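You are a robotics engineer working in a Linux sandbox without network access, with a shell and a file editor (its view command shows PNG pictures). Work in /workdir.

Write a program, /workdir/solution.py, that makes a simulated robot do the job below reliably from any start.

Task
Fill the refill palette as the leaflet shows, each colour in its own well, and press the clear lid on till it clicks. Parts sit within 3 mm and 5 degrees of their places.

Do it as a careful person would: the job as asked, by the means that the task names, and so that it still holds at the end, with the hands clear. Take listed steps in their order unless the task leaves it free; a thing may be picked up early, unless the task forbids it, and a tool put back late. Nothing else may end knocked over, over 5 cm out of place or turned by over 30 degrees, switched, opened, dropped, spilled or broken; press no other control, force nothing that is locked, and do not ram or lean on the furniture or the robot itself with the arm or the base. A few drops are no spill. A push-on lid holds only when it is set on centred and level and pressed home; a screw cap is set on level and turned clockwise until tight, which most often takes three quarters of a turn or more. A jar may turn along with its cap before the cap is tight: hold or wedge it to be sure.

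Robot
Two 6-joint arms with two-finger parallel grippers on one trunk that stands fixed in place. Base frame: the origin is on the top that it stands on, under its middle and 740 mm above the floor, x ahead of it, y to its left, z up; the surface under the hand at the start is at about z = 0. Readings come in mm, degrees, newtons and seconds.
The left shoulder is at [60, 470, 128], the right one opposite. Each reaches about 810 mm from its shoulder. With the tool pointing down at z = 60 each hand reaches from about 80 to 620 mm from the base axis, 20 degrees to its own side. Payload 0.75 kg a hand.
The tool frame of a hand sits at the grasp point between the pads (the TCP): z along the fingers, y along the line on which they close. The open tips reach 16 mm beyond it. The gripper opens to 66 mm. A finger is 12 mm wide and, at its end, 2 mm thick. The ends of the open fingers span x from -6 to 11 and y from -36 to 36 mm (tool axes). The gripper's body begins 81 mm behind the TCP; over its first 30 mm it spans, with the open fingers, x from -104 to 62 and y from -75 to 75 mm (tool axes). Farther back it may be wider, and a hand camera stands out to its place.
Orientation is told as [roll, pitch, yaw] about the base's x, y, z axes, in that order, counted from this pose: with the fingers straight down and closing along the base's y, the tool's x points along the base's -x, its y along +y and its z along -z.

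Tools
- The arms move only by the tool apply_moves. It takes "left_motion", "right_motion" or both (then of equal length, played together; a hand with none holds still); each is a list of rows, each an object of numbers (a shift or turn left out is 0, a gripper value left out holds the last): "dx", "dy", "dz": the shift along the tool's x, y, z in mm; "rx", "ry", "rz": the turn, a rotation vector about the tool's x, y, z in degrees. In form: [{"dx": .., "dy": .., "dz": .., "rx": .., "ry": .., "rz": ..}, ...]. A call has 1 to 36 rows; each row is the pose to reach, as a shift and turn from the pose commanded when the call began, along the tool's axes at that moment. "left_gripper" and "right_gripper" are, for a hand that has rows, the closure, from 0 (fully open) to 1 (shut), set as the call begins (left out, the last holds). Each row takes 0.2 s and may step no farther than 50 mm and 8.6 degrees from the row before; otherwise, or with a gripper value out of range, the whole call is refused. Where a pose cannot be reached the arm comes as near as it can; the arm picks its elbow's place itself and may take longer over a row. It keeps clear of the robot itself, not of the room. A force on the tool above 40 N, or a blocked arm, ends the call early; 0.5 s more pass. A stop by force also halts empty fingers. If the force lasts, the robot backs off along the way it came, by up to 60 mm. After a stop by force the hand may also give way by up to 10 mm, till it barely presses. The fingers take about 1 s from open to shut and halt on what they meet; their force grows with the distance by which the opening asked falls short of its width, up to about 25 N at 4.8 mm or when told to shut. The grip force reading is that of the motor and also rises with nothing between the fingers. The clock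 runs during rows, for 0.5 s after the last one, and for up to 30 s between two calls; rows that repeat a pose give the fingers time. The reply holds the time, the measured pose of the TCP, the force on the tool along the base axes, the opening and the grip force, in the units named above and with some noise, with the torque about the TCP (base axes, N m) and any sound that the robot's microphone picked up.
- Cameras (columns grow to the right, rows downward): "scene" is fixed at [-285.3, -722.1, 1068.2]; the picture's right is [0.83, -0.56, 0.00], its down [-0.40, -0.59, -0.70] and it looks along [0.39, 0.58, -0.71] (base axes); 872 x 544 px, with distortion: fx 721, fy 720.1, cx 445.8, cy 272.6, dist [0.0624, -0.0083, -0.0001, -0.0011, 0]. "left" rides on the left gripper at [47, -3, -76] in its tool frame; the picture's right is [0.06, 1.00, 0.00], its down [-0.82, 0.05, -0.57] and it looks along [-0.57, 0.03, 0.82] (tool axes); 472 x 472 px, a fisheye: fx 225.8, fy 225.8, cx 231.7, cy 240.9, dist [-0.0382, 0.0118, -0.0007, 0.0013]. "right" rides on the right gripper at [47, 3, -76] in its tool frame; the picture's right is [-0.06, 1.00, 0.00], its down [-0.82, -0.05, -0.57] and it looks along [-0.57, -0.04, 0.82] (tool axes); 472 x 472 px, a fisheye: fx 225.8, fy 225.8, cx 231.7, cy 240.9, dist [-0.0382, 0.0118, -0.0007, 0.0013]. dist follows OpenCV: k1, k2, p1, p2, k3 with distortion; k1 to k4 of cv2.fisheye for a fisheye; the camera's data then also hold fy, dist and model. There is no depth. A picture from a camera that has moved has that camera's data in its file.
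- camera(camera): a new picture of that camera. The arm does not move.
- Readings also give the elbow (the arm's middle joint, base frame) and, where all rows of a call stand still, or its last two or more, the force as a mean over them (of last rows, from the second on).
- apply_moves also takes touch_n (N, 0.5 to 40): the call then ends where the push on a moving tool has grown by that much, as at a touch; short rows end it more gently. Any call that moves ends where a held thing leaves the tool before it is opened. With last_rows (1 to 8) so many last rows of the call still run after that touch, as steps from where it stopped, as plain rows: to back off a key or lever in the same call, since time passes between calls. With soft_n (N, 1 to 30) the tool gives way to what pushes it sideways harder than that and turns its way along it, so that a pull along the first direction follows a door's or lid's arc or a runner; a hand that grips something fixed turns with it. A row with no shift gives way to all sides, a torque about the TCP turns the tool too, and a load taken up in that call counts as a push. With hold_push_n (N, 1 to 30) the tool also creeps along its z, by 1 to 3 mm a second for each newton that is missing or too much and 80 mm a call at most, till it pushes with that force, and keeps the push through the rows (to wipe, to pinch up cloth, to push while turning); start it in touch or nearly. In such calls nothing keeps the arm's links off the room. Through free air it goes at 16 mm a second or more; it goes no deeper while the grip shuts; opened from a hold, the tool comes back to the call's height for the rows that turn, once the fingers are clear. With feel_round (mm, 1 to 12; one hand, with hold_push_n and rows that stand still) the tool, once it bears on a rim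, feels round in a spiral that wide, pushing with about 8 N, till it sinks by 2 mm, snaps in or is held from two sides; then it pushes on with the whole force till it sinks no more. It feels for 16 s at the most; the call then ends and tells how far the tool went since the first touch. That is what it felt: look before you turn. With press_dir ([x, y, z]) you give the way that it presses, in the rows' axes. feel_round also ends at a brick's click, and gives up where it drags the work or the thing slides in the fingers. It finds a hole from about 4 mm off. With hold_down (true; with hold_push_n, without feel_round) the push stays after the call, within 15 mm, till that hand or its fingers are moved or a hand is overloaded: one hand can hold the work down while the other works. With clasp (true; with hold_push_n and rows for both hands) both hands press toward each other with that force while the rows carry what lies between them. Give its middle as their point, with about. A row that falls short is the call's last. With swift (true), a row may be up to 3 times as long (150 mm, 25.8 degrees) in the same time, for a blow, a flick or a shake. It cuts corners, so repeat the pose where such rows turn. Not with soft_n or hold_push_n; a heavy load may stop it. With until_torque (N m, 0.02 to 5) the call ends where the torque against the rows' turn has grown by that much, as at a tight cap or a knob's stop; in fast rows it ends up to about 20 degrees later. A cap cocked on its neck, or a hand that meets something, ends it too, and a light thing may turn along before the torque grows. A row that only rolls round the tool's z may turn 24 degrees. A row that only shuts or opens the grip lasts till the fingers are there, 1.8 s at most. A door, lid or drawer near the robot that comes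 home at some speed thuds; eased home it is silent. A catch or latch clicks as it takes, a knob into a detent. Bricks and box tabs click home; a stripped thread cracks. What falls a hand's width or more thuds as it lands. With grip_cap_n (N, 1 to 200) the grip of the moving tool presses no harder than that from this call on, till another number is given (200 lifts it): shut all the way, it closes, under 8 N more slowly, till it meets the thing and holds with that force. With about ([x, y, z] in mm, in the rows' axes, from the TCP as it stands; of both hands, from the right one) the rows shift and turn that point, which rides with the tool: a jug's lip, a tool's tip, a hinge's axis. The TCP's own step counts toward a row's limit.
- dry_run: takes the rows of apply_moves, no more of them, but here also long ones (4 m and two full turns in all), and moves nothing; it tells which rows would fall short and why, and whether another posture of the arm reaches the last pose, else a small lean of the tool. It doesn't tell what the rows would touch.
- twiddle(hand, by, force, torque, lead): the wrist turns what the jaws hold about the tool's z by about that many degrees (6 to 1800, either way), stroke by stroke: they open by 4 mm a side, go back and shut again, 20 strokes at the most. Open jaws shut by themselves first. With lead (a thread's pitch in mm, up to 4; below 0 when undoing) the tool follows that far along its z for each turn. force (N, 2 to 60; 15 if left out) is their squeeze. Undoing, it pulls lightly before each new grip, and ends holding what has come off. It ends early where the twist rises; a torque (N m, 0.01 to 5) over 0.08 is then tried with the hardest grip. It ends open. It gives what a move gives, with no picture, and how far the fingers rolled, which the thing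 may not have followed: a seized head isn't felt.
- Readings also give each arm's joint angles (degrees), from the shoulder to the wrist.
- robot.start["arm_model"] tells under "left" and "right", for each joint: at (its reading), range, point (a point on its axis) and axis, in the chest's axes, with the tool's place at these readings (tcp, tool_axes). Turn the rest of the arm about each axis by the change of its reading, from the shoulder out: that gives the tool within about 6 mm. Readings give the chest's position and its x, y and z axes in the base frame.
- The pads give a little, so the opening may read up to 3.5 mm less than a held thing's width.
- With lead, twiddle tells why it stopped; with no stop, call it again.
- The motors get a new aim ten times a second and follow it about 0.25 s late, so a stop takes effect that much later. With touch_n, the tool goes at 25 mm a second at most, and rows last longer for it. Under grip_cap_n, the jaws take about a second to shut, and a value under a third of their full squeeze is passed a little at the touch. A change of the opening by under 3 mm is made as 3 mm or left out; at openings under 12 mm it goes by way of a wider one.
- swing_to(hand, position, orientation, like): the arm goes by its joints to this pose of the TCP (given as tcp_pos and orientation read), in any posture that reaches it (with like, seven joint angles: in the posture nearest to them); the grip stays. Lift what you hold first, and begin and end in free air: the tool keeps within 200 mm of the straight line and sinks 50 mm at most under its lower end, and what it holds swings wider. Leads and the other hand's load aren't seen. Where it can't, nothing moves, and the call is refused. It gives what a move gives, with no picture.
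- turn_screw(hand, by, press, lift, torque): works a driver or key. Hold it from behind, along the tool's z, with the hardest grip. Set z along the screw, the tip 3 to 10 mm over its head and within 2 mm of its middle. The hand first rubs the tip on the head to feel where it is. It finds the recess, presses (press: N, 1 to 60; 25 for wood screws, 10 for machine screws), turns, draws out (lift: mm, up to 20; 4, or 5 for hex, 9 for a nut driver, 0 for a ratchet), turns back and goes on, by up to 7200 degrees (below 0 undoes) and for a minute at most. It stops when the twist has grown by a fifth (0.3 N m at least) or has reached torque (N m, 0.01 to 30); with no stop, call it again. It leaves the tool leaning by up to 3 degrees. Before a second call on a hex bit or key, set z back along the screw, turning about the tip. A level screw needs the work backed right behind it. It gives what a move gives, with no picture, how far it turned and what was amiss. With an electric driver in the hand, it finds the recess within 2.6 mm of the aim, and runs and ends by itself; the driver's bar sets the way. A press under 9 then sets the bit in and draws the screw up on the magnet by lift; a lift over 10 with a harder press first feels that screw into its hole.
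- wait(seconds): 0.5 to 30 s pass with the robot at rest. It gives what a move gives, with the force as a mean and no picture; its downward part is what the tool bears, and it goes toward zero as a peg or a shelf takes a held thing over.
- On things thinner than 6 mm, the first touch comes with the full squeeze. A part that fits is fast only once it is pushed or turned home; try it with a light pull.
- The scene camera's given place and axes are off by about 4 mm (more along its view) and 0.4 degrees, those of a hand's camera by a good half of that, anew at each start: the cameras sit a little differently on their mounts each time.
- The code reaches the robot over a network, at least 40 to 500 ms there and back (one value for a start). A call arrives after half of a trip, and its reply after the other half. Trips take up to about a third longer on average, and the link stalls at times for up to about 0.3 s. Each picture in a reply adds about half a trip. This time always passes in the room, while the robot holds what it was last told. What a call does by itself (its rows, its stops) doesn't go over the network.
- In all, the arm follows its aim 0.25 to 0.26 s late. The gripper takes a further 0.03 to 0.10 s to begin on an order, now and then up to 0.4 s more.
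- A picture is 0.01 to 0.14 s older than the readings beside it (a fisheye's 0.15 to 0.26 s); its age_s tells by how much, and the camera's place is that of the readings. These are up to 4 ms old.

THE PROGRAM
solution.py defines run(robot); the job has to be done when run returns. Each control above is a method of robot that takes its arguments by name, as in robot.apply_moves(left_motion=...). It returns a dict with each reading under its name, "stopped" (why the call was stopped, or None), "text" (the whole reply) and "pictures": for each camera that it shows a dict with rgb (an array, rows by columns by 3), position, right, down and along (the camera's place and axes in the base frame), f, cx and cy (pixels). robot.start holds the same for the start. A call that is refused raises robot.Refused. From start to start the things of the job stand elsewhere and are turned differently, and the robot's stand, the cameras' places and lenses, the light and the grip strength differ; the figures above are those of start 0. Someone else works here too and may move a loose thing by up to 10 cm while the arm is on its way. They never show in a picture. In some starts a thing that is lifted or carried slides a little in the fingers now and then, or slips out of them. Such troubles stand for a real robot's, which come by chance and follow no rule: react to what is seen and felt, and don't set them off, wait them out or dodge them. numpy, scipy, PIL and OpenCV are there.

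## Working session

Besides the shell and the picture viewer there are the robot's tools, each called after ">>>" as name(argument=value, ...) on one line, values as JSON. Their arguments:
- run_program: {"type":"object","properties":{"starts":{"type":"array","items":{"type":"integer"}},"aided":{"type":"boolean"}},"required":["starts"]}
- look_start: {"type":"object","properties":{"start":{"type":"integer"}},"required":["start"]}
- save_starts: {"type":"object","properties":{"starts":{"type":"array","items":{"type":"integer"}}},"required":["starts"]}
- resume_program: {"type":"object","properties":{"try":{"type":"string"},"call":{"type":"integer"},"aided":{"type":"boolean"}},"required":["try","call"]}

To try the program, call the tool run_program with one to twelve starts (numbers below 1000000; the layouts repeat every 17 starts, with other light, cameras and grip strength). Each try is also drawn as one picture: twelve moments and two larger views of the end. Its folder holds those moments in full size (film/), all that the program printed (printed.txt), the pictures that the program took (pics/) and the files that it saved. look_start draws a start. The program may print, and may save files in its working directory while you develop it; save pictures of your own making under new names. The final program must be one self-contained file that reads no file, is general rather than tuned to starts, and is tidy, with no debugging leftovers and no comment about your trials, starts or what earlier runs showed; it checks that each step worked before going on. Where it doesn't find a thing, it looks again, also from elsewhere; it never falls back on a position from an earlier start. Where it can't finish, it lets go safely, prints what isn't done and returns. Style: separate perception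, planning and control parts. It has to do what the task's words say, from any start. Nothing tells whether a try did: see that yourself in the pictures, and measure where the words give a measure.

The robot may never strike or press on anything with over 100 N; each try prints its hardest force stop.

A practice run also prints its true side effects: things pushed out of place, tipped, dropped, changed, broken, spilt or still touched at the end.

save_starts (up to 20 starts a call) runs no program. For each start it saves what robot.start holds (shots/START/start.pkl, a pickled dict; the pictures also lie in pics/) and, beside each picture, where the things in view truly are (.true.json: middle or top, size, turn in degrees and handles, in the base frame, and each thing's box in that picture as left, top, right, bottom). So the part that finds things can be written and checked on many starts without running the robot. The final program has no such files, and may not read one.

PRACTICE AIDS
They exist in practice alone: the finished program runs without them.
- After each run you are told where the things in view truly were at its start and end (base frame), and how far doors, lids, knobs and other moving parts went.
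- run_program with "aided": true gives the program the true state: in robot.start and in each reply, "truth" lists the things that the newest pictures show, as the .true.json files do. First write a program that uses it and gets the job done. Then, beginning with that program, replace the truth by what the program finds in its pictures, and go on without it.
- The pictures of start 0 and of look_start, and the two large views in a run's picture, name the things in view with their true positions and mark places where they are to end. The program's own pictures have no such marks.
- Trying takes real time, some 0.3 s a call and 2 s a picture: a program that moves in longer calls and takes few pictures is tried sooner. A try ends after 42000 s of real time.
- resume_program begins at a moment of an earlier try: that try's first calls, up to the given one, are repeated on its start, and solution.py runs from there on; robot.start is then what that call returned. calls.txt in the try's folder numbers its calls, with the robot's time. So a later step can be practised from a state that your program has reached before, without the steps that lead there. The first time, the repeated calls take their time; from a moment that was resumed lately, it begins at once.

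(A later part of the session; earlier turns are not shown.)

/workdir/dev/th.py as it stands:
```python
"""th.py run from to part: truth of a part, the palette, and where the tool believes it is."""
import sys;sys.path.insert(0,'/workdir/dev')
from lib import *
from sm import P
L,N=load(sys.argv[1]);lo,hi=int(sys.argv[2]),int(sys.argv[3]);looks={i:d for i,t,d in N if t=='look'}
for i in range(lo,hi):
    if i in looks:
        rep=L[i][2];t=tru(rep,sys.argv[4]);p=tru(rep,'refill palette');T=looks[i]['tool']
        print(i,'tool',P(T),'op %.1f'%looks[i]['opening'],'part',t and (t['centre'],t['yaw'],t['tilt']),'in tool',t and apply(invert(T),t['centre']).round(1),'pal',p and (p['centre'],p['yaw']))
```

>>> run_program(starts=[2,4,5,6,8,10,12,15,16,9], aided=true)

```text
start 2: the program ran to its end; ended at 633 s after 439 calls; force stops 0; side effects: none; picture: runs/020_start2/film.png
truly, at the start (base frame, mm): refill palette middle [256.0, 63.0, 7.0], turned -152.0 degrees; cream eyeshadow refill middle [141.0, 303.0, 6.0], turned -16.0 degrees; gold eyeshadow refill middle [283.0, 213.0, 10.0], turned -90.0 degrees; brown eyeshadow refill middle [283.0, 357.0, 10.0], turned -90.0 degrees; teal eyeshadow refill middle [71.0, 199.0, 6.0], turned 121.0 degrees; purple eyeshadow refill middle [229.0, 357.0, 10.0], turned -90.0 degrees; black eyeshadow refill middle [283.0, 309.0, 10.0], turned -90.0 degrees; pink blusher refill middle [342.0, 245.0, 10.0], turned -86.0 degrees; orange blusher refill middle [342.0, 325.0, 10.0], turned -95.0 degrees; double-ended brush middle [102.0, -70.0, 6.0], turned -16.0 degrees; mini lip gloss middle [215.0, -149.0, 10.0], turned -82.0 degrees; clear palette lid middle [310.0, -210.0, 28.0], turned -90.0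 degrees; palette leaflet middle [514.0, 115.0, 133.0], turned -89.0 degrees; lid tray middle [280.0, -210.0, 13.0], turned -90.0 degrees; refill tray middle [285.0, 285.0, 7.0], turned -90.0 degrees; blue eyeshadow refill middle [283.0, 261.0, 10.0], turned -90.0 degrees
truly, at the end (base frame, mm): refill palette middle [255.0, 64.0, 7.0], turned -151.0 degrees; cream eyeshadow refill middle [330.0, 63.0, 14.0], turned 52.0 degrees; gold eyeshadow refill middle [295.0, 44.0, 14.0], turned -84.0 degrees; brown eyeshadow refill middle [260.0, 25.0, 14.0], turned -142.0 degrees; teal eyeshadow refill middle [309.0, 101.0, 14.0], turned -130.0 degrees; purple eyeshadow refill middle [274.0, 82.0, 14.0], turned -61.0 degrees; black eyeshadow refill middle [239.0, 63.0, 14.0], turned 58.0 degrees; pink blusher refill middle [221.0, 4.0, 14.0], turned -61.0 degrees; orange blusher refill middle [200.0, 42.0, 14.0], turned -151.0 degrees; double-ended brush middle [263.0, 118.0, 16.0], turned 29.0 degrees; mini lip gloss middle [188.0, 77.0, 16.0], turned -151.0 degrees; clear palette lid middle [255.0, 64.0, 27.0], turned -151.0 degrees; blue plug middle [351.0, -536.0, 5.0], turned -90.0 degrees; lit mirror middle [475.0, -542.0, 105.0], turned -90.0 degrees; blue plug middle [349.0, -604.0, 5.0], turned -90.0 degrees; blue lead middle [246.0, -570.0, 2.0]
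Setback with the gold eyeshadow: it doesn't go in.
The palette is filled and its lid is on.
calls 440 pics 109 real 944 cpu 49

start 4: the program ran to its end; ended at 479 s after 335 calls; force stops 0; side effects: none; picture: runs/020_start4/film.png
truly, at the start (base frame, mm): refill palette middle [246.0, 44.0, 7.0], turned -72.0 degrees; cream eyeshadow refill middle [62.0, 234.0, 6.0], turned 43.0 degrees; gold eyeshadow refill middle [283.0, 213.0, 10.0], turned -90.0 degrees; brown eyeshadow refill middle [283.0, 357.0, 10.0], turned -90.0 degrees; teal eyeshadow refill middle [144.0, 201.0, 6.0], turned -66.0 degrees; purple eyeshadow refill middle [229.0, 357.0, 10.0], turned -90.0 degrees; black eyeshadow refill middle [283.0, 309.0, 10.0], turned -90.0 degrees; pink blusher refill middle [342.0, 245.0, 10.0], turned -86.0 degrees; orange blusher refill middle [342.0, 325.0, 10.0], turned -95.0 degrees; double-ended brush middle [92.0, -181.0, 6.0], turned -97.0 degrees; mini lip gloss middle [215.0, -270.0, 10.0], turned -84.0 degrees; clear palette lid middle [316.0, -210.0, 28.0], turned -89.0 degrees; lit mirror middle [475.0, -542.0, 105.0], turned -90.0 degrees; blue plug middle [350.0, -536.0, 5.0], turned -90.0 degrees; purple pyjama top middle [528.0, -353.0, 44.0], its own corners (two of the hem, then the upper outer ends) [[622.0, -345.0, 4.0], [518.0, -371.0, 2.0], [609.0, -224.0, 12.0], [597.0, -412.0, 1.0]], the middle of its top edge [418.0, -321.0, 4.0], 12% lying open; blue plug middle [349.0, -604.0, 5.0], turned -90.0 degrees
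truly, at the end (base frame, mm): refill palette middle [246.0, 45.0, 7.0], turned -72.0 degrees; cream eyeshadow refill middle [260.0, 118.0, 14.0], turned -172.0 degrees; gold eyeshadow refill middle [272.0, 80.0, 14.0], turned -82.0 degrees; brown eyeshadow refill middle [284.0, 42.0, 14.0], turned -143.0 degrees; teal eyeshadow refill middle [220.0, 105.0, 14.0], turned 2.0 degrees; purple eyeshadow refill middle [231.0, 67.0, 14.0], turned 58.0 degrees; black eyeshadow refill middle [244.0, 29.0, 14.0], turned 18.0 degrees; pink blusher refill middle [298.0, 0.0, 14.0], turned -72.0 degrees; orange blusher refill middle [257.0, -13.0, 14.0], turned -72.0 degrees; double-ended brush middle [194.0, 61.0, 16.0], turned -72.0 degrees; mini lip gloss middle [220.0, -18.0, 16.0], turned 108.0 degrees; clear palette lid middle [246.0, 45.0, 27.0], turned -72.0 degrees; blue plug middle [350.0, -536.0, 5.0], turned -90.0 degrees; lit mirror middle [475.0, -542.0, 105.0], turned -90.0 degrees; blue lead middle [246.0, -570.0, 2.0]; blue plug middle [349.0, -604.0, 5.0], turned -90.0 degrees
The palette is filled and its lid is on.
calls 336 pics 88 real 680 cpu 27

start 5: the program ran to its end; ended at 619 s after 362 calls; force stops 0; side effects: none; picture: runs/020_start5/film.png
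truly, at the start (base frame, mm): refill palette middle [303.0, 16.0, 7.0], turned 10.0 degrees; cream eyeshadow refill middle [83.0, 243.0, 6.0], turned 66.0 degrees; gold eyeshadow refill middle [283.0, 213.0, 10.0], turned -90.0 degrees; brown eyeshadow refill middle [283.0, 357.0, 10.0], turned -90.0 degrees; teal eyeshadow refill middle [98.0, 176.0, 6.0], turned -96.0 degrees; purple eyeshadow refill middle [229.0, 357.0, 10.0], turned -90.0 degrees; black eyeshadow refill middle [283.0, 309.0, 10.0], turned -90.0 degrees; pink blusher refill middle [342.0, 245.0, 10.0], turned -86.0 degrees; orange blusher refill middle [342.0, 325.0, 10.0], turned -95.0 degrees; double-ended brush middle [97.0, -115.0, 6.0], turned -58.0 degrees; mini lip gloss middle [121.0, -207.0, 6.0], turned 62.0 degrees; clear palette lid middle [310.0, -210.0, 28.0], turned -90.0 degrees; palette leaflet middle [517.0, 69.0, 133.0], turned -89.0 degrees; lid tray middle [280.0, -210.0, 13.0], turned -90.0 degrees; green eyeshadow refill middle [229.0, 309.0, 10.0], turned -90.0 degrees; blue eyeshadow refill middle [283.0, 261.0, 10.0], turned -90.0 degrees
truly, at the end (base frame, mm): refill palette middle [302.0, 17.0, 7.0], turned 10.0 degrees; cream eyeshadow refill middle [232.0, 41.0, 14.0], turned -64.0 degrees; gold eyeshadow refill middle [271.0, 48.0, 14.0], turned -101.0 degrees; brown eyeshadow refill middle [311.0, 55.0, 14.0], turned -101.0 degrees; teal eyeshadow refill middle [239.0, -1.0, 14.0], turned 34.0 degrees; purple eyeshadow refill middle [279.0, 6.0, 14.0], turned 179.0 degrees; black eyeshadow refill middle [318.0, 13.0, 14.0], turned 39.0 degrees; pink blusher refill middle [354.0, 63.0, 14.0], turned 101.0 degrees; orange blusher refill middle [362.0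, 20.0, 14.0], turned -80.0 degrees; double-ended brush middle [279.0, -32.0, 16.0], turned -170.0 degrees; mini lip gloss middle [362.0, -16.0, 16.0], turned -170.0 degrees; clear palette lid middle [302.0, 17.0, 27.0], turned -170.0 degrees; blue plug middle [351.0, -536.0, 5.0], turned -90.0 degrees; lit mirror middle [475.0, -542.0, 105.0], turned -90.0 degrees; blue plug middle [349.0, -604.0, 5.0], turned -90.0 degrees; blue lead middle [246.0, -570.0, 2.0]
The palette is filled and its lid is on.
calls 363 pics 91 real 830 cpu 31

start 6: the program ran to its end; ended at 632 s after 361 calls; force stops 0; side effects: none; picture: runs/020_start6/film.png
truly, at the start (base frame, mm): refill palette middle [294.0, 65.0, 7.0], turned -93.0 degrees; cream eyeshadow refill middle [69.0, 333.0, 6.0], turned -91.0 degrees; gold eyeshadow refill middle [283.0, 213.0, 10.0], turned -90.0 degrees; brown eyeshadow refill middle [283.0, 357.0, 10.0], turned -90.0 degrees; teal eyeshadow refill middle [145.0, 240.0, 6.0], turned 171.0 degrees; purple eyeshadow refill middle [229.0, 357.0, 10.0], turned -90.0 degrees; black eyeshadow refill middle [283.0, 309.0, 10.0], turned -90.0 degrees; pink blusher refill middle [342.0, 245.0, 10.0], turned -86.0 degrees; orange blusher refill middle [342.0, 325.0, 10.0], turned -95.0 degrees; double-ended brush middle [117.0, -79.0, 6.0], turned 30.0 degrees; mini lip gloss middle [190.0, -265.0, 10.0], turned 97.0 degrees; clear palette lid middle [310.0, -218.0, 28.0], turned -87.0 degrees; lit mirror middle [475.0, -542.0, 105.0], turned -90.0 degrees; blue plug middle [350.0, -536.0, 5.0], turned -90.0 degrees; purple pyjama top middle [528.0, -353.0, 44.0], its own corners (two of the hem, then the upper outer ends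) [[622.0, -345.0, 4.0], [518.0, -371.0, 2.0], [609.0, -224.0, 12.0], [597.0, -412.0, 1.0]], the middle of its top edge [418.0, -321.0, 4.0], 12% lying open; blue plug middle [349.0, -604.0, 5.0], turned -90.0 degrees
truly, at the end (base frame, mm): refill palette middle [293.0, 65.0, 7.0], turned -93.0 degrees; cream eyeshadow refill middle [332.0, 129.0, 14.0], turned 37.0 degrees; gold eyeshadow refill middle [331.0, 89.0, 14.0], turned -83.0 degrees; brown eyeshadow refill middle [329.0, 49.0, 14.0], turned -143.0 degrees; teal eyeshadow refill middle [289.0, 131.0, 14.0], turned -82.0 degrees; purple eyeshadow refill middle [288.0, 91.0, 14.0], turned -3.0 degrees; black eyeshadow refill middle [286.0, 51.0, 14.0], turned 57.0 degrees; pink blusher refill middle [327.0, 5.0, 14.0], turned -3.0 degrees; orange blusher refill middle [283.0, 7.0, 14.0], turned -93.0 degrees; double-ended brush middle [251.0, 99.0, 16.0], turned 87.0 degrees; mini lip gloss middle [247.0, 16.0, 16.0], turned -93.0 degrees; clear palette lid middle [293.0, 65.0, 27.0], turned -93.0 degrees; blue plug middle [350.0, -536.0, 5.0], turned -90.0 degrees; lit mirror middle [475.0, -542.0, 105.0], turned -90.0 degrees; blue lead middle [246.0, -570.0, 2.0]; blue plug middle [349.0, -604.0, 5.0], turned -90.0 degrees
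The palette is filled and its lid is on.
calls 362 pics 105 real 858 cpu 43

start 8: the program ran to its end; ended at 663 s after 379 calls; force stops 0; side effects: none; picture: runs/020_start8/film.png
truly, at the start (base frame, mm): refill palette middle [287.0, 23.0, 7.0], turned -87.0 degrees; cream eyeshadow refill middle [99.0, 304.0, 6.0], turned 121.0 degrees; gold eyeshadow refill middle [283.0, 213.0, 10.0], turned -90.0 degrees; brown eyeshadow refill middle [283.0, 357.0, 10.0], turned -90.0 degrees; teal eyeshadow refill middle [87.0, 203.0, 6.0], turned 135.0 degrees; purple eyeshadow refill middle [229.0, 357.0, 10.0], turned -90.0 degrees; black eyeshadow refill middle [283.0, 309.0, 10.0], turned -90.0 degrees; pink blusher refill middle [342.0, 245.0, 10.0], turned -86.0 degrees; orange blusher refill middle [342.0, 325.0, 10.0], turned -95.0 degrees; double-ended brush middle [102.0, -183.0, 6.0], turned 116.0 degrees; mini lip gloss middle [182.0, -66.0, 6.0], turned -83.0 degrees; clear palette lid middle [315.0, -220.0, 28.0], turned -88.0 degrees; palette leaflet middle [515.0, 60.0, 133.0], turned -90.0 degrees; blue eyeshadow refill middle [283.0, 261.0, 10.0], turned -90.0 degrees; refill tray middle [285.0, 285.0, 7.0], turned -90.0 degrees; green eyeshadow refill middle [229.0, 309.0, 10.0], turned -90.0 degrees
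truly, at the end (base frame, mm): refill palette middle [287.0, 23.0, 7.0], turned -87.0 degrees; cream eyeshadow refill middle [320.0, 90.0, 14.0], turned -91.0 degrees; gold eyeshadow refill middle [322.0, 50.0, 14.0], turned -139.0 degrees; brown eyeshadow refill middle [323.0, 10.0, 14.0], turned -119.0 degrees; teal eyeshadow refill middle [277.0, 88.0, 14.0], turned -153.0 degrees; purple eyeshadow refill middle [279.0, 48.0, 14.0], turned -19.0 degrees; black eyeshadow refill middle [280.0, 8.0, 14.0], turned 62.0 degrees; pink blusher refill middle [325.0, -34.0, 14.0], turned -87.0 degrees; orange blusher refill middle [282.0, -36.0, 14.0], turned -87.0 degrees; double-ended brush middle [241.0, 53.0, 16.0], turned -88.0 degrees; mini lip gloss middle [245.0, -31.0, 16.0], turned 92.0 degrees; clear palette lid middle [287.0, 23.0, 27.0], turned -87.0 degrees; blue plug middle [350.0, -536.0, 5.0], turned -90.0 degrees; lit mirror middle [475.0, -542.0, 105.0], turned -90.0 degrees; blue plug middle [349.0, -604.0, 5.0], turned -90.0 degrees; blue lead middle [246.0, -570.0, 2.0]
Setback with the cream eyeshadow: it no longer lies where it was seen.
The palette is filled and its lid is on.
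calls 380 pics 98 real 893 cpu 28

start 10: the program ran to its end; ended at 500 s after 344 calls; force stops 0; side effects: none; picture: runs/020_start10/film.png
truly, at the start (base frame, mm): refill palette middle [246.0, 46.0, 7.0], turned -33.0 degrees; cream eyeshadow refill middle [80.0, 254.0, 6.0], turned -121.0 degrees; gold eyeshadow refill middle [283.0, 213.0, 10.0], turned -90.0 degrees; brown eyeshadow refill middle [283.0, 357.0, 10.0], turned -90.0 degrees; teal eyeshadow refill middle [86.0, 205.0, 6.0], turned 96.0 degrees; purple eyeshadow refill middle [229.0, 357.0, 10.0], turned -90.0 degrees; black eyeshadow refill middle [283.0, 309.0, 10.0], turned -90.0 degrees; pink blusher refill middle [342.0, 245.0, 10.0], turned -86.0 degrees; orange blusher refill middle [342.0, 325.0, 10.0], turned -95.0 degrees; double-ended brush middle [65.0, -97.0, 6.0], turned -55.0 degrees; mini lip gloss middle [218.0, -262.0, 10.0], turned -84.0 degrees; clear palette lid middle [320.0, -203.0, 28.0], turned -89.0 degrees; lit mirror middle [475.0, -542.0, 105.0], turned -90.0 degrees; blue plug middle [350.0, -536.0, 5.0], turned -90.0 degrees; purple pyjama top middle [528.0, -353.0, 44.0], its own corners (two of the hem, then the upper outer ends) [[622.0, -345.0, 4.0], [518.0, -371.0, 2.0], [609.0, -224.0, 12.0], [597.0, -412.0, 1.0]], the middle of its top edge [418.0, -321.0, 4.0], 12% lying open; blue plug middle [349.0, -604.0, 5.0], turned -90.0 degrees
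truly, at the end (base frame, mm): refill palette middle [245.0, 46.0, 7.0], turned -33.0 degrees; cream eyeshadow refill middle [209.0, 111.0, 14.0], turned 104.0 degrees; gold eyeshadow refill middle [243.0, 90.0, 14.0], turned 178.0 degrees; brown eyeshadow refill middle [276.0, 68.0, 14.0], turned -103.0 degrees; teal eyeshadow refill middle [186.0, 75.0, 14.0], turned -156.0 degrees; purple eyeshadow refill middle [220.0, 53.0, 14.0], turned 58.0 degrees; black eyeshadow refill middle [253.0, 32.0, 14.0], turned 20.0 degrees; pink blusher refill middle [314.0, 45.0, 14.0], turned -33.0 degrees; orange blusher refill middle [290.0, 9.0, 14.0], turned -33.0 degrees; double-ended brush middle [195.0, 26.0, 16.0], turned 147.0 degrees; mini lip gloss middle [265.0, -19.0, 16.0], turned 147.0 degrees; clear palette lid middle [245.0, 46.0, 27.0], turned -33.0 degrees; blue plug middle [350.0, -536.0, 5.0], turned -90.0 degrees; lit mirror middle [475.0, -542.0, 105.0], turned -90.0 degrees; blue lead middle [246.0, -570.0, 2.0]; blue plug middle [349.0, -604.0, 5.0], turned -90.0 degrees
The palette is filled and its lid is on.
calls 345 pics 86 real 701 cpu 26

start 12: the program ran to its end; ended at 592 s after 414 calls; force stops 0; side effects: none; picture: runs/020_start12/film.png
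truly, at the start (base frame, mm): refill palette middle [260.0, 46.0, 7.0], turned 83.0 degrees; cream eyeshadow refill middle [123.0, 187.0, 6.0], turned 125.0 degrees; gold eyeshadow refill middle [286.0, 209.0, 10.0], turned -92.0 degrees; brown eyeshadow refill middle [290.0, 353.0, 10.0], turned -92.0 degrees; teal eyeshadow refill middle [62.0, 213.0, 6.0], turned 130.0 degrees; purple eyeshadow refill middle [237.0, 355.0, 10.0], turned -92.0 degrees; black eyeshadow refill middle [289.0, 305.0, 10.0], turned -92.0 degrees; pink blusher refill middle [346.0, 239.0, 10.0], turned -88.0 degrees; orange blusher refill middle [348.0, 319.0, 10.0], turned -97.0 degrees; double-ended brush middle [116.0, -128.0, 6.0], turned 176.0 degrees; mini lip gloss middle [108.0, -193.0, 6.0], turned -107.0 degrees; clear palette lid middle [310.0, -210.0, 28.0], turned -90.0 degrees; palette leaflet middle [514.0, 66.0, 133.0], turned -90.0 degrees; lid tray middle [280.0, -210.0, 13.0], turned -90.0 degrees; blue eyeshadow refill middle [287.0, 257.0, 10.0], turned -92.0 degrees; green eyeshadow refill middle [235.0, 307.0, 10.0], turned -92.0 degrees
truly, at the end (base frame, mm): refill palette middle [259.0, 46.0, 7.0], turned 82.0 degrees; cream eyeshadow refill middle [215.0, -13.0, 14.0], turned 88.0 degrees; gold eyeshadow refill middle [220.0, 27.0, 14.0], turned -109.0 degrees; brown eyeshadow refill middle [226.0, 66.0, 14.0], turned -149.0 degrees; teal eyeshadow refill middle [257.0, -19.0, 14.0], turned -127.0 degrees; purple eyeshadow refill middle [263.0, 21.0, 14.0], turned -108.0 degrees; black eyeshadow refill middle [269.0, 60.0, 14.0], turned 51.0 degrees; pink blusher refill middle [232.0, 110.0, 14.0], turned -97.0 degrees; orange blusher refill middle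 [274.0, 104.0, 14.0], turned -98.0 degrees; double-ended brush middle [298.0, 8.0, 16.0], turned 82.0 degrees; mini lip gloss middle [310.0, 92.0, 16.0], turned -98.0 degrees; clear palette lid middle [259.0, 46.0, 27.0], turned -98.0 degrees; blue plug middle [350.0, -536.0, 5.0], turned -90.0 degrees; lit mirror middle [475.0, -542.0, 105.0], turned -90.0 degrees; blue lead middle [246.0, -570.0, 2.0]; blue plug middle [349.0, -604.0, 5.0], turned -90.0 degrees
Setback with the lip gloss: it doesn't show in its well.
The palette is filled and its lid is on.
calls 415 pics 101 real 826 cpu 32

start 15: the program ran to its end; ended at 602 s after 356 calls; force stops 0; side effects: none; picture: runs/020_start15/film.png
truly, at the start (base frame, mm): refill palette middle [248.0, 39.0, 7.0], turned -78.0 degrees; cream eyeshadow refill middle [80.0, 260.0, 6.0], turned 146.0 degrees; gold eyeshadow refill middle [283.0, 213.0, 10.0], turned -90.0 degrees; brown eyeshadow refill middle [283.0, 357.0, 10.0], turned -90.0 degrees; teal eyeshadow refill middle [63.0, 164.0, 6.0], turned -152.0 degrees; purple eyeshadow refill middle [229.0, 357.0, 10.0], turned -90.0 degrees; black eyeshadow refill middle [283.0, 309.0, 10.0], turned -90.0 degrees; pink blusher refill middle [342.0, 245.0, 10.0], turned -86.0 degrees; orange blusher refill middle [342.0, 325.0, 10.0], turned -95.0 degrees; double-ended brush middle [66.0, -214.0, 6.0], turned 44.0 degrees; mini lip gloss middle [212.0, -275.0, 10.0], turned -85.0 degrees; clear palette lid middle [314.0, -216.0, 28.0], turned -90.0 degrees; lit mirror middle [475.0, -542.0, 105.0], turned -90.0 degrees; blue plug middle [350.0, -536.0, 5.0], turned -90.0 degrees; purple pyjama top middle [528.0, -353.0, 44.0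], its own corners (two of the hem, then the upper outer ends) [[622.0, -345.0, 4.0], [518.0, -371.0, 2.0], [609.0, -224.0, 12.0], [597.0, -412.0, 1.0]], the middle of its top edge [418.0, -321.0, 4.0], 12% lying open; blue plug middle [349.0, -604.0, 5.0], turned -90.0 degrees
truly, at the end (base frame, mm): refill palette middle [248.0, 40.0, 7.0], turned -78.0 degrees; cream eyeshadow refill middle [269.0, 111.0, 14.0], turned -72.0 degrees; gold eyeshadow refill middle [278.0, 71.0, 14.0], turned -86.0 degrees; brown eyeshadow refill middle [286.0, 33.0, 14.0], turned -149.0 degrees; teal eyeshadow refill middle [227.0, 102.0, 14.0], turned -70.0 degrees; purple eyeshadow refill middle [235.0, 63.0, 14.0], turned -8.0 degrees; black eyeshadow refill middle [244.0, 24.0, 14.0], turned 72.0 degrees; pink blusher refill middle [295.0, -10.0, 14.0], turned -78.0 degrees; orange blusher refill middle [253.0, -19.0, 14.0], turned -78.0 degrees; double-ended brush middle [198.0, 60.0, 16.0], turned 102.0 degrees; mini lip gloss middle [216.0, -21.0, 16.0], turned 102.0 degrees; clear palette lid middle [248.0, 40.0, 27.0], turned -77.0 degrees; blue plug middle [350.0, -536.0, 5.0], turned -90.0 degrees; lit mirror middle [475.0, -542.0, 105.0], turned -90.0 degrees; blue plug middle [349.0, -604.0, 5.0], turned -90.0 degrees; blue lead middle [246.0, -570.0, 2.0]
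The palette is filled and its lid is on.
calls 357 pics 88 real 828 cpu 27

start 16: the program ran to its end; ended at 683 s after 352 calls; force stops 0; side effects: none; picture: runs/020_start16/film.png
truly, at the start (base frame, mm): refill palette middle [278.0, 50.0, 7.0], turned -96.0 degrees; cream eyeshadow refill middle [66.0, 234.0, 6.0], turned -24.0 degrees; gold eyeshadow refill middle [283.0, 213.0, 10.0], turned -90.0 degrees; brown eyeshadow refill middle [283.0, 357.0, 10.0], turned -90.0 degrees; teal eyeshadow refill middle [141.0, 176.0, 6.0], turned -32.0 degrees; purple eyeshadow refill middle [229.0, 357.0, 10.0], turned -90.0 degrees; black eyeshadow refill middle [283.0, 309.0, 10.0], turned -90.0 degrees; pink blusher refill middle [342.0, 245.0, 10.0], turned -86.0 degrees; orange blusher refill middle [342.0, 325.0, 10.0], turned -95.0 degrees; double-ended brush middle [208.0, -168.0, 10.0], turned -90.0 degrees; mini lip gloss middle [94.0, -76.0, 6.0], turned -96.0 degrees; clear palette lid middle [310.0, -210.0, 28.0], turned -90.0 degrees; palette leaflet middle [511.0, 46.0, 133.0], turned -90.0 degrees; lid tray middle [280.0, -210.0, 13.0], turned -90.0 degrees; blue eyeshadow refill middle [283.0, 261.0, 10.0], turned -90.0 degrees; refill tray middle [285.0, 285.0, 7.0], turned -90.0 degrees
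truly, at the end (base frame, mm): refill palette middle [278.0, 50.0, 7.0], turned -96.0 degrees; cream eyeshadow refill middle [320.0, 111.0, 14.0], turned 101.0 degrees; gold eyeshadow refill middle [316.0, 71.0, 14.0], turned -126.0 degrees; brown eyeshadow refill middle [312.0, 32.0, 14.0], turned -106.0 degrees; teal eyeshadow refill middle [278.0, 116.0, 14.0], turned 69.0 degrees; purple eyeshadow refill middle [274.0, 76.0, 14.0], turned -6.0 degrees; black eyeshadow refill middle [270.0, 36.0, 14.0], turned 54.0 degrees; pink blusher refill middle [308.0, -13.0, 14.0], turned -6.0 degrees; orange blusher refill middle [265.0, -8.0, 14.0], turned -96.0 degrees; double-ended brush middle [238.0, 86.0, 16.0], turned -96.0 degrees; mini lip gloss middle [229.0, 4.0, 16.0], turned 84.0 degrees; clear palette lid middle [278.0, 50.0, 27.0], turned -96.0 degrees; blue plug middle [351.0, -536.0, 5.0], turned -90.0 degrees; lit mirror middle [475.0, -542.0, 105.0], turned -90.0 degrees; blue lead middle [246.0, -570.0, 2.0]; blue plug middle [349.0, -604.0, 5.0], turned -90.0 degrees
The palette is filled and its lid is on.
calls 353 pics 91 real 915 cpu 27

start 9: the program ran to its end; ended at 604 s after 427 calls; force stops 0; side effects: none; picture: runs/020_start9/film.png
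truly, at the start (base frame, mm): refill palette middle [322.0, 46.0, 7.0], turned -94.0 degrees; cream eyeshadow refill middle [106.0, 183.0, 6.0], turned -63.0 degrees; gold eyeshadow refill middle [287.0, 211.0, 10.0], turned -93.0 degrees; brown eyeshadow refill middle [296.0, 355.0, 10.0], turned -93.0 degrees; teal eyeshadow refill middle [133.0, 270.0, 6.0], turned 167.0 degrees; purple eyeshadow refill middle [242.0, 358.0, 10.0], turned -93.0 degrees; black eyeshadow refill middle [293.0, 307.0, 10.0], turned -93.0 degrees; pink blusher refill middle [348.0, 240.0, 10.0], turned -89.0 degrees; orange blusher refill middle [353.0, 320.0, 10.0], turned -98.0 degrees; double-ended brush middle [102.0, -152.0, 6.0], turned 143.0 degrees; mini lip gloss middle [208.0, -268.0, 10.0], turned -85.0 degrees; clear palette lid middle [310.0, -210.0, 28.0], turned -90.0 degrees; palette leaflet middle [515.0, 60.0, 133.0], turned -90.0 degrees; lid tray middle [280.0, -210.0, 13.0], turned -90.0 degrees; blue eyeshadow refill middle [290.0, 259.0, 10.0], turned -93.0 degrees; refill tray middle [294.0, 283.0, 7.0], turned -93.0 degrees
truly, at the end (base frame, mm): refill palette middle [321.0, 47.0, 7.0], turned -94.0 degrees; cream eyeshadow refill middle [361.0, 109.0, 14.0], turned -19.0 degrees; gold eyeshadow refill middle [358.0, 69.0, 14.0], turned -107.0 degrees; brown eyeshadow refill middle [356.0, 30.0, 14.0], turned -127.0 degrees; teal eyeshadow refill middle [318.0, 112.0, 14.0], turned -87.0 degrees; purple eyeshadow refill middle [315.0, 72.0, 14.0], turned -66.0 degrees; black eyeshadow refill middle [313.0, 32.0, 14.0], turned 94.0 degrees; pink blusher refill middle [353.0, -14.0, 14.0], turned -94.0 degrees; orange blusher refill middle [310.0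, -11.0, 14.0], turned -94.0 degrees; double-ended brush middle [279.0, 79.0, 16.0], turned -94.0 degrees; mini lip gloss middle [274.0, -2.0, 16.0], turned 86.0 degrees; clear palette lid middle [321.0, 47.0, 27.0], turned 86.0 degrees; blue plug middle [350.0, -536.0, 5.0], turned -90.0 degrees; lit mirror middle [475.0, -542.0, 105.0], turned -90.0 degrees; blue lead middle [246.0, -570.0, 2.0]; blue plug middle [349.0, -604.0, 5.0], turned -90.0 degrees
The palette is filled and its lid is on.
calls 428 pics 108 real 873 cpu 37
```

View /workdir/runs/020_start2/film.png

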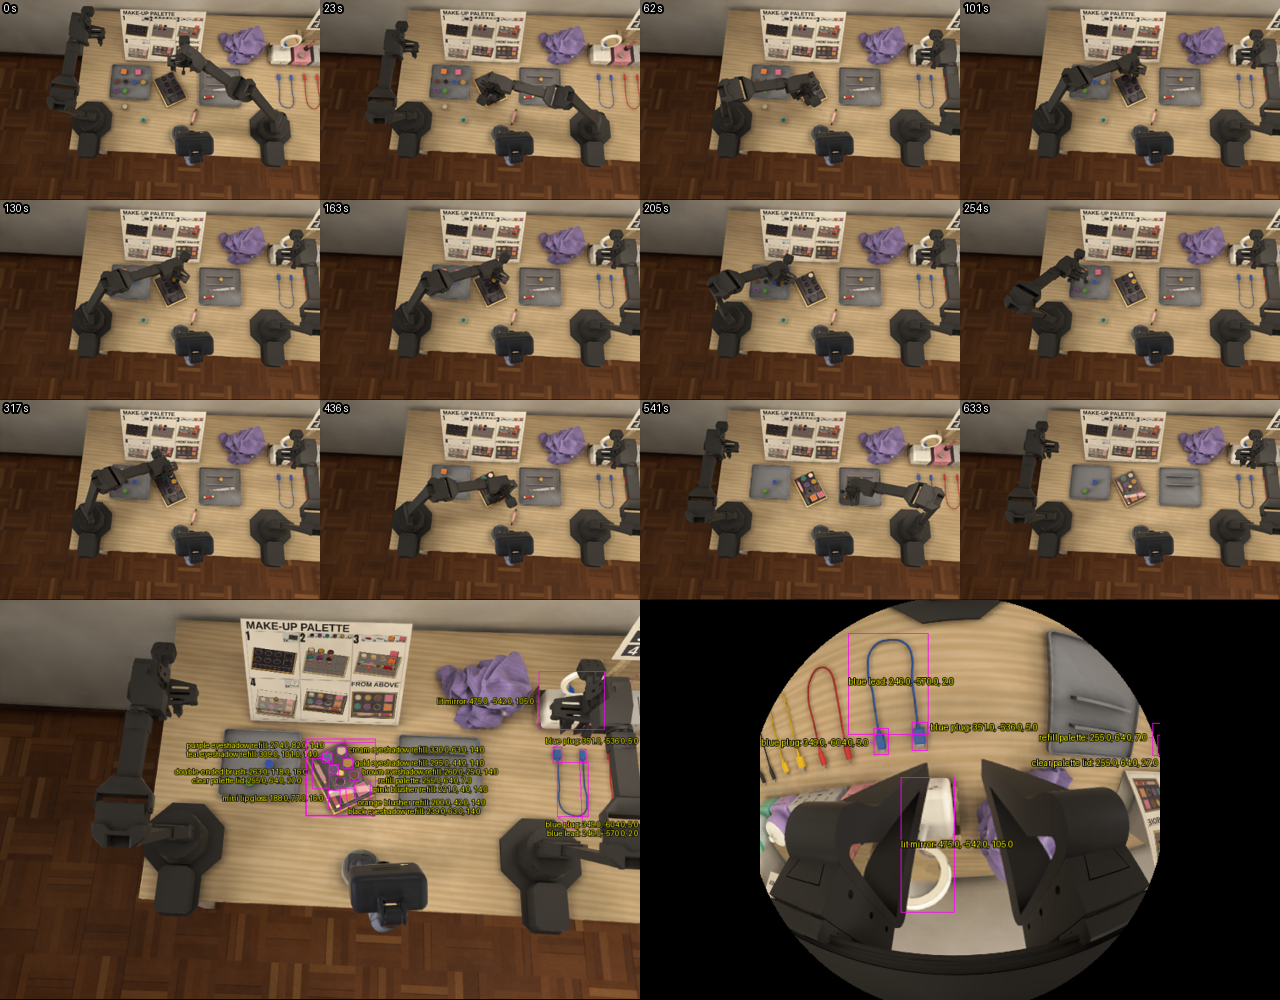

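```bash
cd /workdir && python3 dev/sm.py 020_start2 | sed -n 1,75p; cat dev/y6.py
```

```text
   5     0 survey pal (245.8 68.3 0.0 y-151.4 t0.0) lid (301.3 -202.2 8.0 y90.5 t0.0) read 10 missing []
  14     0 calibrate right off [ 1.27 -0.05 -0.34 -1.34  0.28 -2.31] lift -0.2 n 4 pal (248.0 64.8 0.0 y-150.7 t0.0)
  24     0 calibrate left off [-0.48 -0.23 -0.08  1.7  -0.09 -1.13] lift 1.2 n 4 pal (254.9 60.2 0.0 y-151.9 t0.0)
  24     0 put_in_place {'part': 'cream eyeshadow'}
  28     0 crossing (140.5 300.3 1.0 y-80.0 t0.1)
  30    75 settle calls 1
  31    77 sink left -1.5 at [141.44 300.91   5.72] calls 1
  34    80 pick_up cream eyeshadow left held (1.9 0.0 22.9 y-0.0 t0.0) op 24.4 calls 10
  39    89 settle calls 2
  41    90 settle calls 1
  41    90 line_up (329.6 59.4 8.0 y-12.2 t0.2) held (2.0 -0.0 23.7 y-0.0 t0.0) calls 7
  44    94 sink left 0.5 at [329.2   60.14  10.96] calls 3
  49   100 sink left 0.8 at [329.75  60.36   8.35] calls 5
  54     0 crossing (-65.3 36.2 7.2 y139.9 t0.1)
  54     0 check_seated off [-0.29  0.18  0.  ] yaw -40.1
  54     0 put_in_place {'part': 'gold eyeshadow'}
  58     0 crossing (280.9 211.4 8.7 y-20.0 t0.0)
  59   112 settle calls 0
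  60   113 sink left -0.8 at [279.52 211.47  14.9 ] calls 1
  63   117 pick_up gold eyeshadow left held (2.0 -0.0 23.5 y-0.0 t0.0) op 24.0 calls 9
  66   122 settle calls 0
  67     0 settle calls 0
  67     0 line_up (294.2 41.6 7.9 y-31.9 t0.0) held (2.0 -0.0 23.9 y-0.0 t0.0) calls 4
  71   128 sink left 4.6 at [293.42  42.21  14.96] calls 4
  76   134 settle calls 1
  78   136 settle calls 1
  78   136 line_up (293.8 41.8 8.0 y-31.9 t0.1) held (1.5 0.0 25.0 y-0.0 t0.0) calls 6
  81   140 sink left 3.3 at [293.66  41.67  13.8 ] calls 3
  87   148 settle calls 2
  88     0 settle calls 0
  88     0 line_up (293.8 40.4 7.9 y-31.9 t0.1) held (1.6 -0.0 24.9 y-0.0 t0.0) calls 6
  92   154 sink left 4.4 at [294.89  40.82  14.8 ] calls 4
  99   163 settle calls 3
 103   168 settle calls 3
 103   168 line_up (294.2 42.3 7.9 y-31.8 t0.1) held (1.0 0.0 25.8 y-0.0 t0.0) calls 10
 107   173 sink left 2.3 at [293.91  41.65  12.72] calls 4
 113   180 settle calls 2
 114     0 settle calls 0
 114     0 line_up (292.9 41.4 8.1 y-31.9 t0.1) held (1.6 0.0 24.7 y-0.0 t0.0) calls 6
 117   185 sink left 3.4 at [293.66  41.9   13.97] calls 3
 122   192 settle calls 1
 123     0 settle calls 0
 123     0 line_up (295.2 41.2 8.0 y-31.9 t0.0) held (1.7 -0.0 24.7 y-0.0 t0.0) calls 5
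 126   197 sink left 4.3 at [294.58  41.08  14.81] calls 3
 127     0 recover {}
 131   205 sink left 0.4 at [278.3  213.59   8.09] calls 2
 133   208 put_in_place {'part': 'gold eyeshadow'}
 137     0 crossing (280.9 212.0 5.2 y-20.0 t0.0)
 139   215 settle calls 1
 140   216 sink left -0.2 at [281.69 212.    11.05] calls 1
 143   220 pick_up gold eyeshadow left held (3.3 0.0 24.2 y-0.0 t0.0) op 24.4 calls 10
 149   228 settle calls 3
 150     0 settle calls 0
 150     0 line_up (294.5 41.2 7.9 y-11.9 t0.1) held (3.3 0.0 24.1 y-0.0 t0.0) calls 7
 154   233 sink left 1.4 at [293.84  42.13  11.91] calls 4
 157   237 sink left 0.6 at [294.22  41.66   8.01] calls 3
 162     0 crossing (-25.1 35.6 8.3 y140.3 t0.2)
 162     0 check_seated off [-0.05 -0.38  0.  ] yaw -39.7
 162     0 put_in_place {'part': 'brown eyeshadow'}
 166     0 crossing (283.1 354.9 6.1 y-20.0 t0.0)
 167   250 settle calls 0
 168   251 sink left -0.9 at [282.15 355.22  10.63] calls 1
 171   254 pick_up brown eyeshadow left held (1.4 0.0 23.5 y-0.0 t0.0) op 24.4 calls 9
 178   266 settle calls 4
 180   269 settle calls 1
 180   269 line_up (259.3 22.6 7.5 y-71.9 t0.0) held (1.5 0.0 24.3 y-0.0 t0.0) calls 9
 182   271 sink left 0.1 at [258.87  23.06  10.05] calls 2
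 185   275 sink left 1.2 at [259.31  23.32   8.14] calls 3
 190     0 crossing (15.1 35.5 8.2 y79.9 t0.0)
 190     0 check_seated off [ 0.06 -0.51  0.  ] yaw -10.1
 190     0 put_in_place {'part': 'teal eyeshadow'}
 194     0 crossing (68.9 197.0 0.3 y-80.0 t0.0)
 196   290 settle calls 1
 197   291 sink left -0.1 at [ 69.38 197.4    6.97] calls 1
 200   295 pick_up teal eyeshadow left held (2.6 -0.0 24.3 y-0.0 t0.0) op 24.4 calls 10
"""First sinks of each insertion: where the part truly was, relative to its well."""
import sys;sys.path.insert(0,'/workdir/dev')
from lib import *
from collections import defaultdict
R=[]
for run in sys.argv[1:]:
    L,N=load(run);part=None
    cams=[i for i,l in enumerate(L) if l[0]=='camera']
    def rel(i,part,w):
        rep=L[i][2];p=tru(rep,'refill palette');t=[t for t in rep['truth'] if part.split()[-1][:5] in t['name'] and part.split()[0][:4] in t['name']]
        if not p or not t: return None
        t=t[0];P=flat_pose(*p['centre'][:2],0,p['yaw']);return np.r_[apply(invert(P),t['centre'])-(w.x,w.y,0),wrap(t['yaw']-p['yaw'],90),t['tilt']]
    pal=None
    for k,(i,tag,d) in enumerate(N):
        if tag=='follow_palette' and d['fit']: pal=d['fit']['pose']
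        if tag=='put_in_place': part=d['part']
        if tag=='line_up' and d['target'] is not None and 'lid' not in part:
            loc=apply(invert(pal),d['target'][:3,3]);w=min(WELLS,key=lambda w:np.hypot(w.x-loc[0],w.y-loc[1]))
            sinks=[]
            for j,t,e in N[k+1:]:
                if t!='sink': break
                sinks.append((j,e))
            if not sinks: continue
            nxt=[c for c in cams if c>sinks[-1][0]][0]
            ok=len(sinks)>1
            at=apply(invert(pal),sinks[-1][1]['at'])-(w.x,w.y,0)
            R.append(dict(run=run,i=i,part=part,ok=ok,rel=rel(nxt,part,w),at=at,first=apply(invert(pal),sinks[0][1]['at'])-(w.x,w.y,0),nudge=loc[:2]-(w.x,w.y),yaw=wrap(yaw_of(d['target'])-yaw_of(pal)),low=[e['left'] for j,e in sinks],calls=[e['calls'] for j,e in sinks]))
pickle.dump(R,open('tmp/y6.pkl','wb'))
for r in R:
    if not r['ok'] or r['low'][1]>2.5: print(r['run'][4:],r['i'],r['part'][:8],'ok' if r['ok'] else 'MISS','true',None if r['rel'] is None else r['rel'].round(1),'est',r['at'].round(1),'nudge',r['nudge'].round(1),'yaw %.0f'%r['yaw'],np.round(r['low'],1),r['calls'])
for nm in ('eyesh','blush','brush','gloss'):
    a=np.array([r['rel'] for r in R if r['ok'] and nm in r['part'] and r['rel'] is not None]);print(nm,len(a),'miss',sum(not r['ok'] and nm in r['part'] for r in R),'mean',a.mean(0),'sd',a.std(0))
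```

```bash
cd /workdir && python3 dev/sm.py 020_start2 55 72 -v | cut -c1-170 | grep -v "None$" | head -30; cat dev/zm.py dev/y12.py; python3 dev/th.py 020_start2 55 130 gold | head -20
```

```text
  56     0 look left (318.5 199.9 71.2 y-19.9 t0.3) op 35.6
  56     0 track_part gold eyeshadow (282.0 211.5 4.0 y-0.0 t0.0) -> (281.3 211.8 5.1 y-0.0 t0.0) n47 s0.98
  56     0 search_part gold eyeshadow floor 4 (281.3 211.8 5.1 y-0.0 t0.0) n47 s0.98
  56     0 track_part blue eyeshadow (281.8 260.3 4.0 y-0.0 t0.0) -> (281.6 259.3 6.0 y-0.0 t0.0) n48 s1.00
  56     0 search_part blue eyeshadow floor 4 (281.6 259.3 6.0 y-0.0 t0.0) n48 s1.00
  56     0 track_part pink blusher (340.3 243.8 4.0 y-0.0 t0.0) -> (338.9 242.4 7.6 y3.6 t0.0) n45 s1.00
  56     0 search_part pink blusher floor 4 (338.9 242.4 7.6 y3.6 t0.0) n45 s1.00
  58     0 look left (284.7 210.8 43.0 y-19.8 t0.3) op 35.6
  58     0 track_part gold eyeshadow (281.3 211.8 4.0 y-20.0 t0.0) -> (281.8 210.8 6.5 y-20.0 t0.0) n46 s0.96
  58     0 crossing (280.9 211.4 8.7 y-20.0 t0.0)
  58     0 resting_pose (280.8 211.1 8.7 y-20.0 t0.0)
  59   112 settle calls 0
  60   113 sink left -0.8 at [279.52 211.47  14.9 ] calls 1
  62     0 look left (283.3 210.6 32.5 y-20.2 t0.9) op 24.0
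  62     0 track_part gold eyeshadow (281.7 211.4 9.0 y-20.2 t0.9) -> (282.1 211.2 7.3 y-20.2 t0.9) n32 s0.94
  62     0 track_part gold eyeshadow (281.7 211.4 5.5 y-20.2 t0.9) -> (282.0 211.1 7.3 y-20.2 t0.8) n32 s0.94
  63   117 pick_up gold eyeshadow left held (2.0 -0.0 23.5 y-0.0 t0.0) op 24.0 calls 9
  65     0 look left (295.2 40.4 59.9 y-32.0 t0.1) op 24.0
  65     0 track_part gold eyeshadow (293.5 41.5 36.3 y-32.0 t0.1) -> (294.5 40.7 33.4 y-32.0 t0.0) n34 s0.97
  65     0 track_part gold eyeshadow (293.5 41.5 32.8 y-32.0 t0.1) -> (294.6 40.7 33.3 y-32.0 t0.0) n34 s0.97
  65     0 follow_palette (254.8 61.4 -0.2 y-151.7 t0.1) n224 s0.60
  66   122 settle calls 0
  67     0 look left (296.5 39.5 44.4 y-31.7 t0.3) op 24.0
  67     0 track_part gold eyeshadow (294.8 40.5 20.3 y-31.7 t0.3) -> (295.9 39.9 18.2 y-31.7 t0.2) n35 s1.00
  67     0 track_part gold eyeshadow (294.8 40.5 16.8 y-31.7 t0.3) -> (295.9 39.9 18.1 y-31.7 t0.2) n35 s1.00
  67     0 follow_palette (255.2 61.6 -0.1 y-151.9 t0.0) n183 s0.62
  67     0 settle calls 0
  67     0 line_up (294.2 41.6 7.9 y-31.9 t0.0) held (2.0 -0.0 23.9 y-0.0 t0.0) calls 4
  71   128 sink left 4.6 at [293.42  42.21  14.96] calls 4
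  72     0 look left (295.3 40.9 38.9 y-31.7 t0.8) op 24.0
"""zm.py run:call ...: zoom on the tracked part, raw and with each fit."""
import sys;sys.path.insert(0,'/workdir/dev')
from lib import *
ims=[];C={}
opt=dict(a[1:].split('=') for a in sys.argv[1:] if a[0]=='-');z=int(opt.get('z',4));r=int(opt.get('c',42));n=int(opt.get('n',4))
for a in [a for a in sys.argv[1:] if a[0]!='-']:
    run,c=a.split(':');c=int(c)
    if run not in C: C[run]=load(run)
    L,N=C[run];d=[d for i,t,d in N if i==c and t=='look'][0];v=V(L,c,d)
    tp=[d for i,t,d in N if i==c and t=='track_part' and d['fit'] and opt.get('p','') in d['part']];k=kind(tp[0]['part'])
    ctr=v.project(apply(tp[0]['fit']['pose'],(0,0,k.shape.height))).astype(int)
    raw=cv2.copyMakeBorder(picture(L,c)['rgb'][...,::-1],r,r,r,r,0)[ctr[1]:ctr[1]+2*r,ctr[0]:ctr[0]+2*r]
    im=cv2.resize((np.clip(raw/255.*float(opt.get('g',1.2)),0,1)**.8*255).astype(np.uint8),None,fx=z,fy=z,interpolation=cv2.INTER_CUBIC)
    if 'raw' not in opt:
      for d,col in zip([d for d in tp if d['part']==tp[0]['part']],((0,255,0),(0,0,255),(255,255,0))):
        T=d['fit']['pose'];dots(im,np.vstack([v.project(e.moved(T).points) for e in face_edges(apply(invert(T),v.eye),k,3)]),col,z,ctr-r,r=1)
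    cv2.putText(im,a[4:],(5,15),0,.5,(0,255,255),1);ims.append(im)
ims+=[np.zeros_like(ims[0])]*(-len(ims)%n)
cv2.imwrite('/tmp/a.png',np.vstack([np.hstack(ims[i:i+n]) for i in range(0,len(ims),n)]))
"""Resting heights from two views, and seated checks, with the present marks."""
import sys;sys.path.insert(0,'/workdir/dev')
from lib import *
A=[];B=[]
for run in sys.argv[1:]:
    L,N=load(run);looks={i:d for i,t,d in N if t=='look'};order=sorted(looks);cur=None
    for i,tag,d in N:
        if tag=='put_in_place': cur=d['part']
        if tag!='crossing' or 'lid' in cur: continue
        k=kind(cur);j=order[order.index(i)-1];seated=any(t=='follow_palette' and a==i for a,t,e in N);S=[];wood=None
        for c in (j,i):
            tp=[e for a,t,e in N if a==c and t=='track_part' and e['fit'] and e['part']==cur and np.linalg.norm(e['fit']['pose'][:2,3]-(d['pose'][:2,3] if not seated else e['fit']['pose'][:2,3]))<12]
            if not tp: break
            v=V(L,c,looks[c]);e=max(tp,key=lambda e:e['fit']['count']);f=track_part(v,k,e['guess'],LYING,(9,6,4,2,2))
            if f is None: print('none',run,c,cur);break
            if c==j: wood=stands_on_wood(v,k.shape,f.pose)
            P=[e['fit']['pose'] for a,t,e in N if a==c and t=='follow_palette'][0] if seated else np.eye(4)
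            S.append((apply(invert(P),v.eye),invert(P)@f.pose))
        if len(S)<2: continue
        t=[t for t in L[i][2]['truth'] if cur.split()[-1][:5] in t['name'] and cur.split()[0][:4] in t['name']]
        if not t: continue
        z=min((0,4,8,10,14),key=lambda h:abs(h-(t[0]['centre'][2]-k.shape.height/2)-.2));X=crossing(S,k.shape)
        w=min(WELLS,key=lambda w:np.hypot(w.x-X[0,3],w.y-X[1,3]))
        (B if seated else A).append((run,i,cur,z,d['pose'][2,3]-z,X[2,3]-z,wood,X[0,3]-w.x,X[1,3]-w.y))
for nm,R in (('rest',A),('seat',B)):
    for kd in REFILLS:
        r=np.array([x[4:6] for x in R if x[2]==kd.name])
        if len(r): print(nm,kd.name,len(r),'old',r[:,0].mean().round(1),r[:,0].std().round(1),np.abs(r[:,0]).max().round(1),'new',r[:,1].mean().round(1),r[:,1].std().round(1),np.abs(r[:,1]).max().round(1), np.abs([x[7:] for x in R if x[2]==kd.name]).max(0) if nm=='seat' else '')
print('wood wrong',[x[:4]+(x[6],) for x in A if (x[3]==0)!=x[6]])
56 tool (318.5 199.9 71.2 y-19.9 t0.3) op 35.6 part ([283.0, 213.0, 10.0], -90.0, 0) in tool [38.1  0.5 61.1] pal ([256.0, 63.0, 7.0], -152.0)
58 tool (284.7 210.8 43.0 y-19.8 t0.3) op 35.6 part ([283.0, 213.0, 10.0], -90.0, 0) in tool [ 2.2  1.4 33.1] pal ([256.0, 63.0, 7.0], -152.0)
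62 tool (283.3 210.6 32.5 y-20.2 t0.9) op 24.0 part ([283.0, 213.0, 11.0], -92.0, 0) in tool [ 0.9  2.  21.6] pal ([256.0, 63.0, 7.0], -152.0)
65 tool (295.2 40.4 59.9 y-32.0 t0.1) op 24.0 part ([296.0, 42.0, 39.0], -103.0, 1) in tool [ 0.2  1.8 20.9] pal ([256.0, 63.0, 7.0], -152.0)
67 tool (296.5 39.5 44.4 y-31.7 t0.3) op 24.0 part ([297.0, 41.0, 23.0], -103.0, 1) in tool [ 0.4  1.6 21.4] pal ([256.0, 63.0, 7.0], -152.0)
72 tool (295.3 40.9 38.9 y-31.7 t0.8) op 24.0 part ([297.0, 42.0, 18.0], -104.0, 13) in tool [-1.1  1.7 20.9] pal ([256.0, 63.0, 7.0], -152.0)
74 tool (296.9 39.9 58.4 y-31.8 t0.2) op 24.0 part ([299.0, 42.0, 38.0], -104.0, 13) in tool [-0.8  2.9 20.4] pal ([256.0, 63.0, 7.0], -152.0)
77 tool (296.1 40.0 43.4 y-31.7 t0.5) op 24.0 part ([298.0, 42.0, 23.0], -104.0, 14) in tool [-0.4  2.8 20.4] pal ([256.0, 63.0, 7.0], -152.0)
82 tool (295.0 40.9 38.8 y-31.7 t0.2) op 24.0 part ([297.0, 42.0, 18.0], -104.0, 14) in tool [-1.2  2.  20.8] pal ([256.0, 63.0, 7.0], -152.0)
84 tool (295.4 40.6 58.5 y-32.0 t0.1) op 24.0 part ([297.0, 42.0, 38.0], -104.0, 14) in tool [-0.7  2.  20.5] pal ([256.0, 63.0, 7.0], -152.0)
88 tool (295.2 39.0 43.4 y-31.8 t0.4) op 24.0 part ([297.0, 40.0, 23.0], -104.0, 14) in tool [-0.9  1.9 20.4] pal ([256.0, 63.0, 7.0], -152.0)
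93 tool (296.3 40.0 39.7 y-31.6 t0.1) op 24.0 part ([298.0, 41.0, 19.0], -104.0, 14) in tool [-0.9  1.8 20.7] pal ([256.0, 63.0, 7.0], -152.0)
95 tool (295.5 40.6 60.5 y-32.0 t0.1) op 24.0 part ([297.0, 42.0, 40.0], -104.0, 14) in tool [-0.5  2.  20.5] pal ([256.0, 63.0, 7.0], -152.0)
100 tool (296.3 40.6 46.7 y-31.6 t0.8) op 24.0 part ([298.0, 42.0, 26.0], -104.0, 15) in tool [-0.5  2.2 20.7] pal ([256.0, 63.0, 7.0], -152.0)
108 tool (294.9 41.1 38.5 y-31.7 t0.3) op 24.0 part ([296.0, 42.0, 18.0], -104.0, 14) in tool [-0.5  1.4 20.5] pal ([256.0, 63.0, 7.0], -152.0)
110 tool (295.1 41.1 58.9 y-32.1 t0.1) op 24.0 part ([297.0, 42.0, 38.0], -104.0, 14) in tool [-1.2  1.8 20.9] pal ([256.0, 63.0, 7.0], -152.0)
114 tool (294.9 39.9 43.5 y-31.9 t0.7) op 24.0 part ([297.0, 41.0, 23.0], -104.0, 15) in tool [-1.   2.2 20.5] pal ([256.0, 63.0, 7.0], -152.0)
118 tool (295.0 41.1 38.7 y-31.9 t0.2) op 24.0 part ([297.0, 42.0, 18.0], -104.0, 14) in tool [-1.2  1.8 20.7] pal ([256.0, 63.0, 7.0], -152.0)
120 tool (297.4 41.6 58.5 y-31.9 t0.0) op 24.0 part ([299.0, 43.0, 38.0], -104.0, 14) in tool [-0.6  2.  20.5] pal ([256.0, 63.0, 7.0], -152.0)
123 tool (296.6 39.6 43.5 y-31.8 t0.6) op 24.0 part ([298.0, 41.0, 23.0], -104.0, 15) in tool [-0.3  2.  20.5] pal ([256.0, 63.0, 7.0], -152.0)
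```

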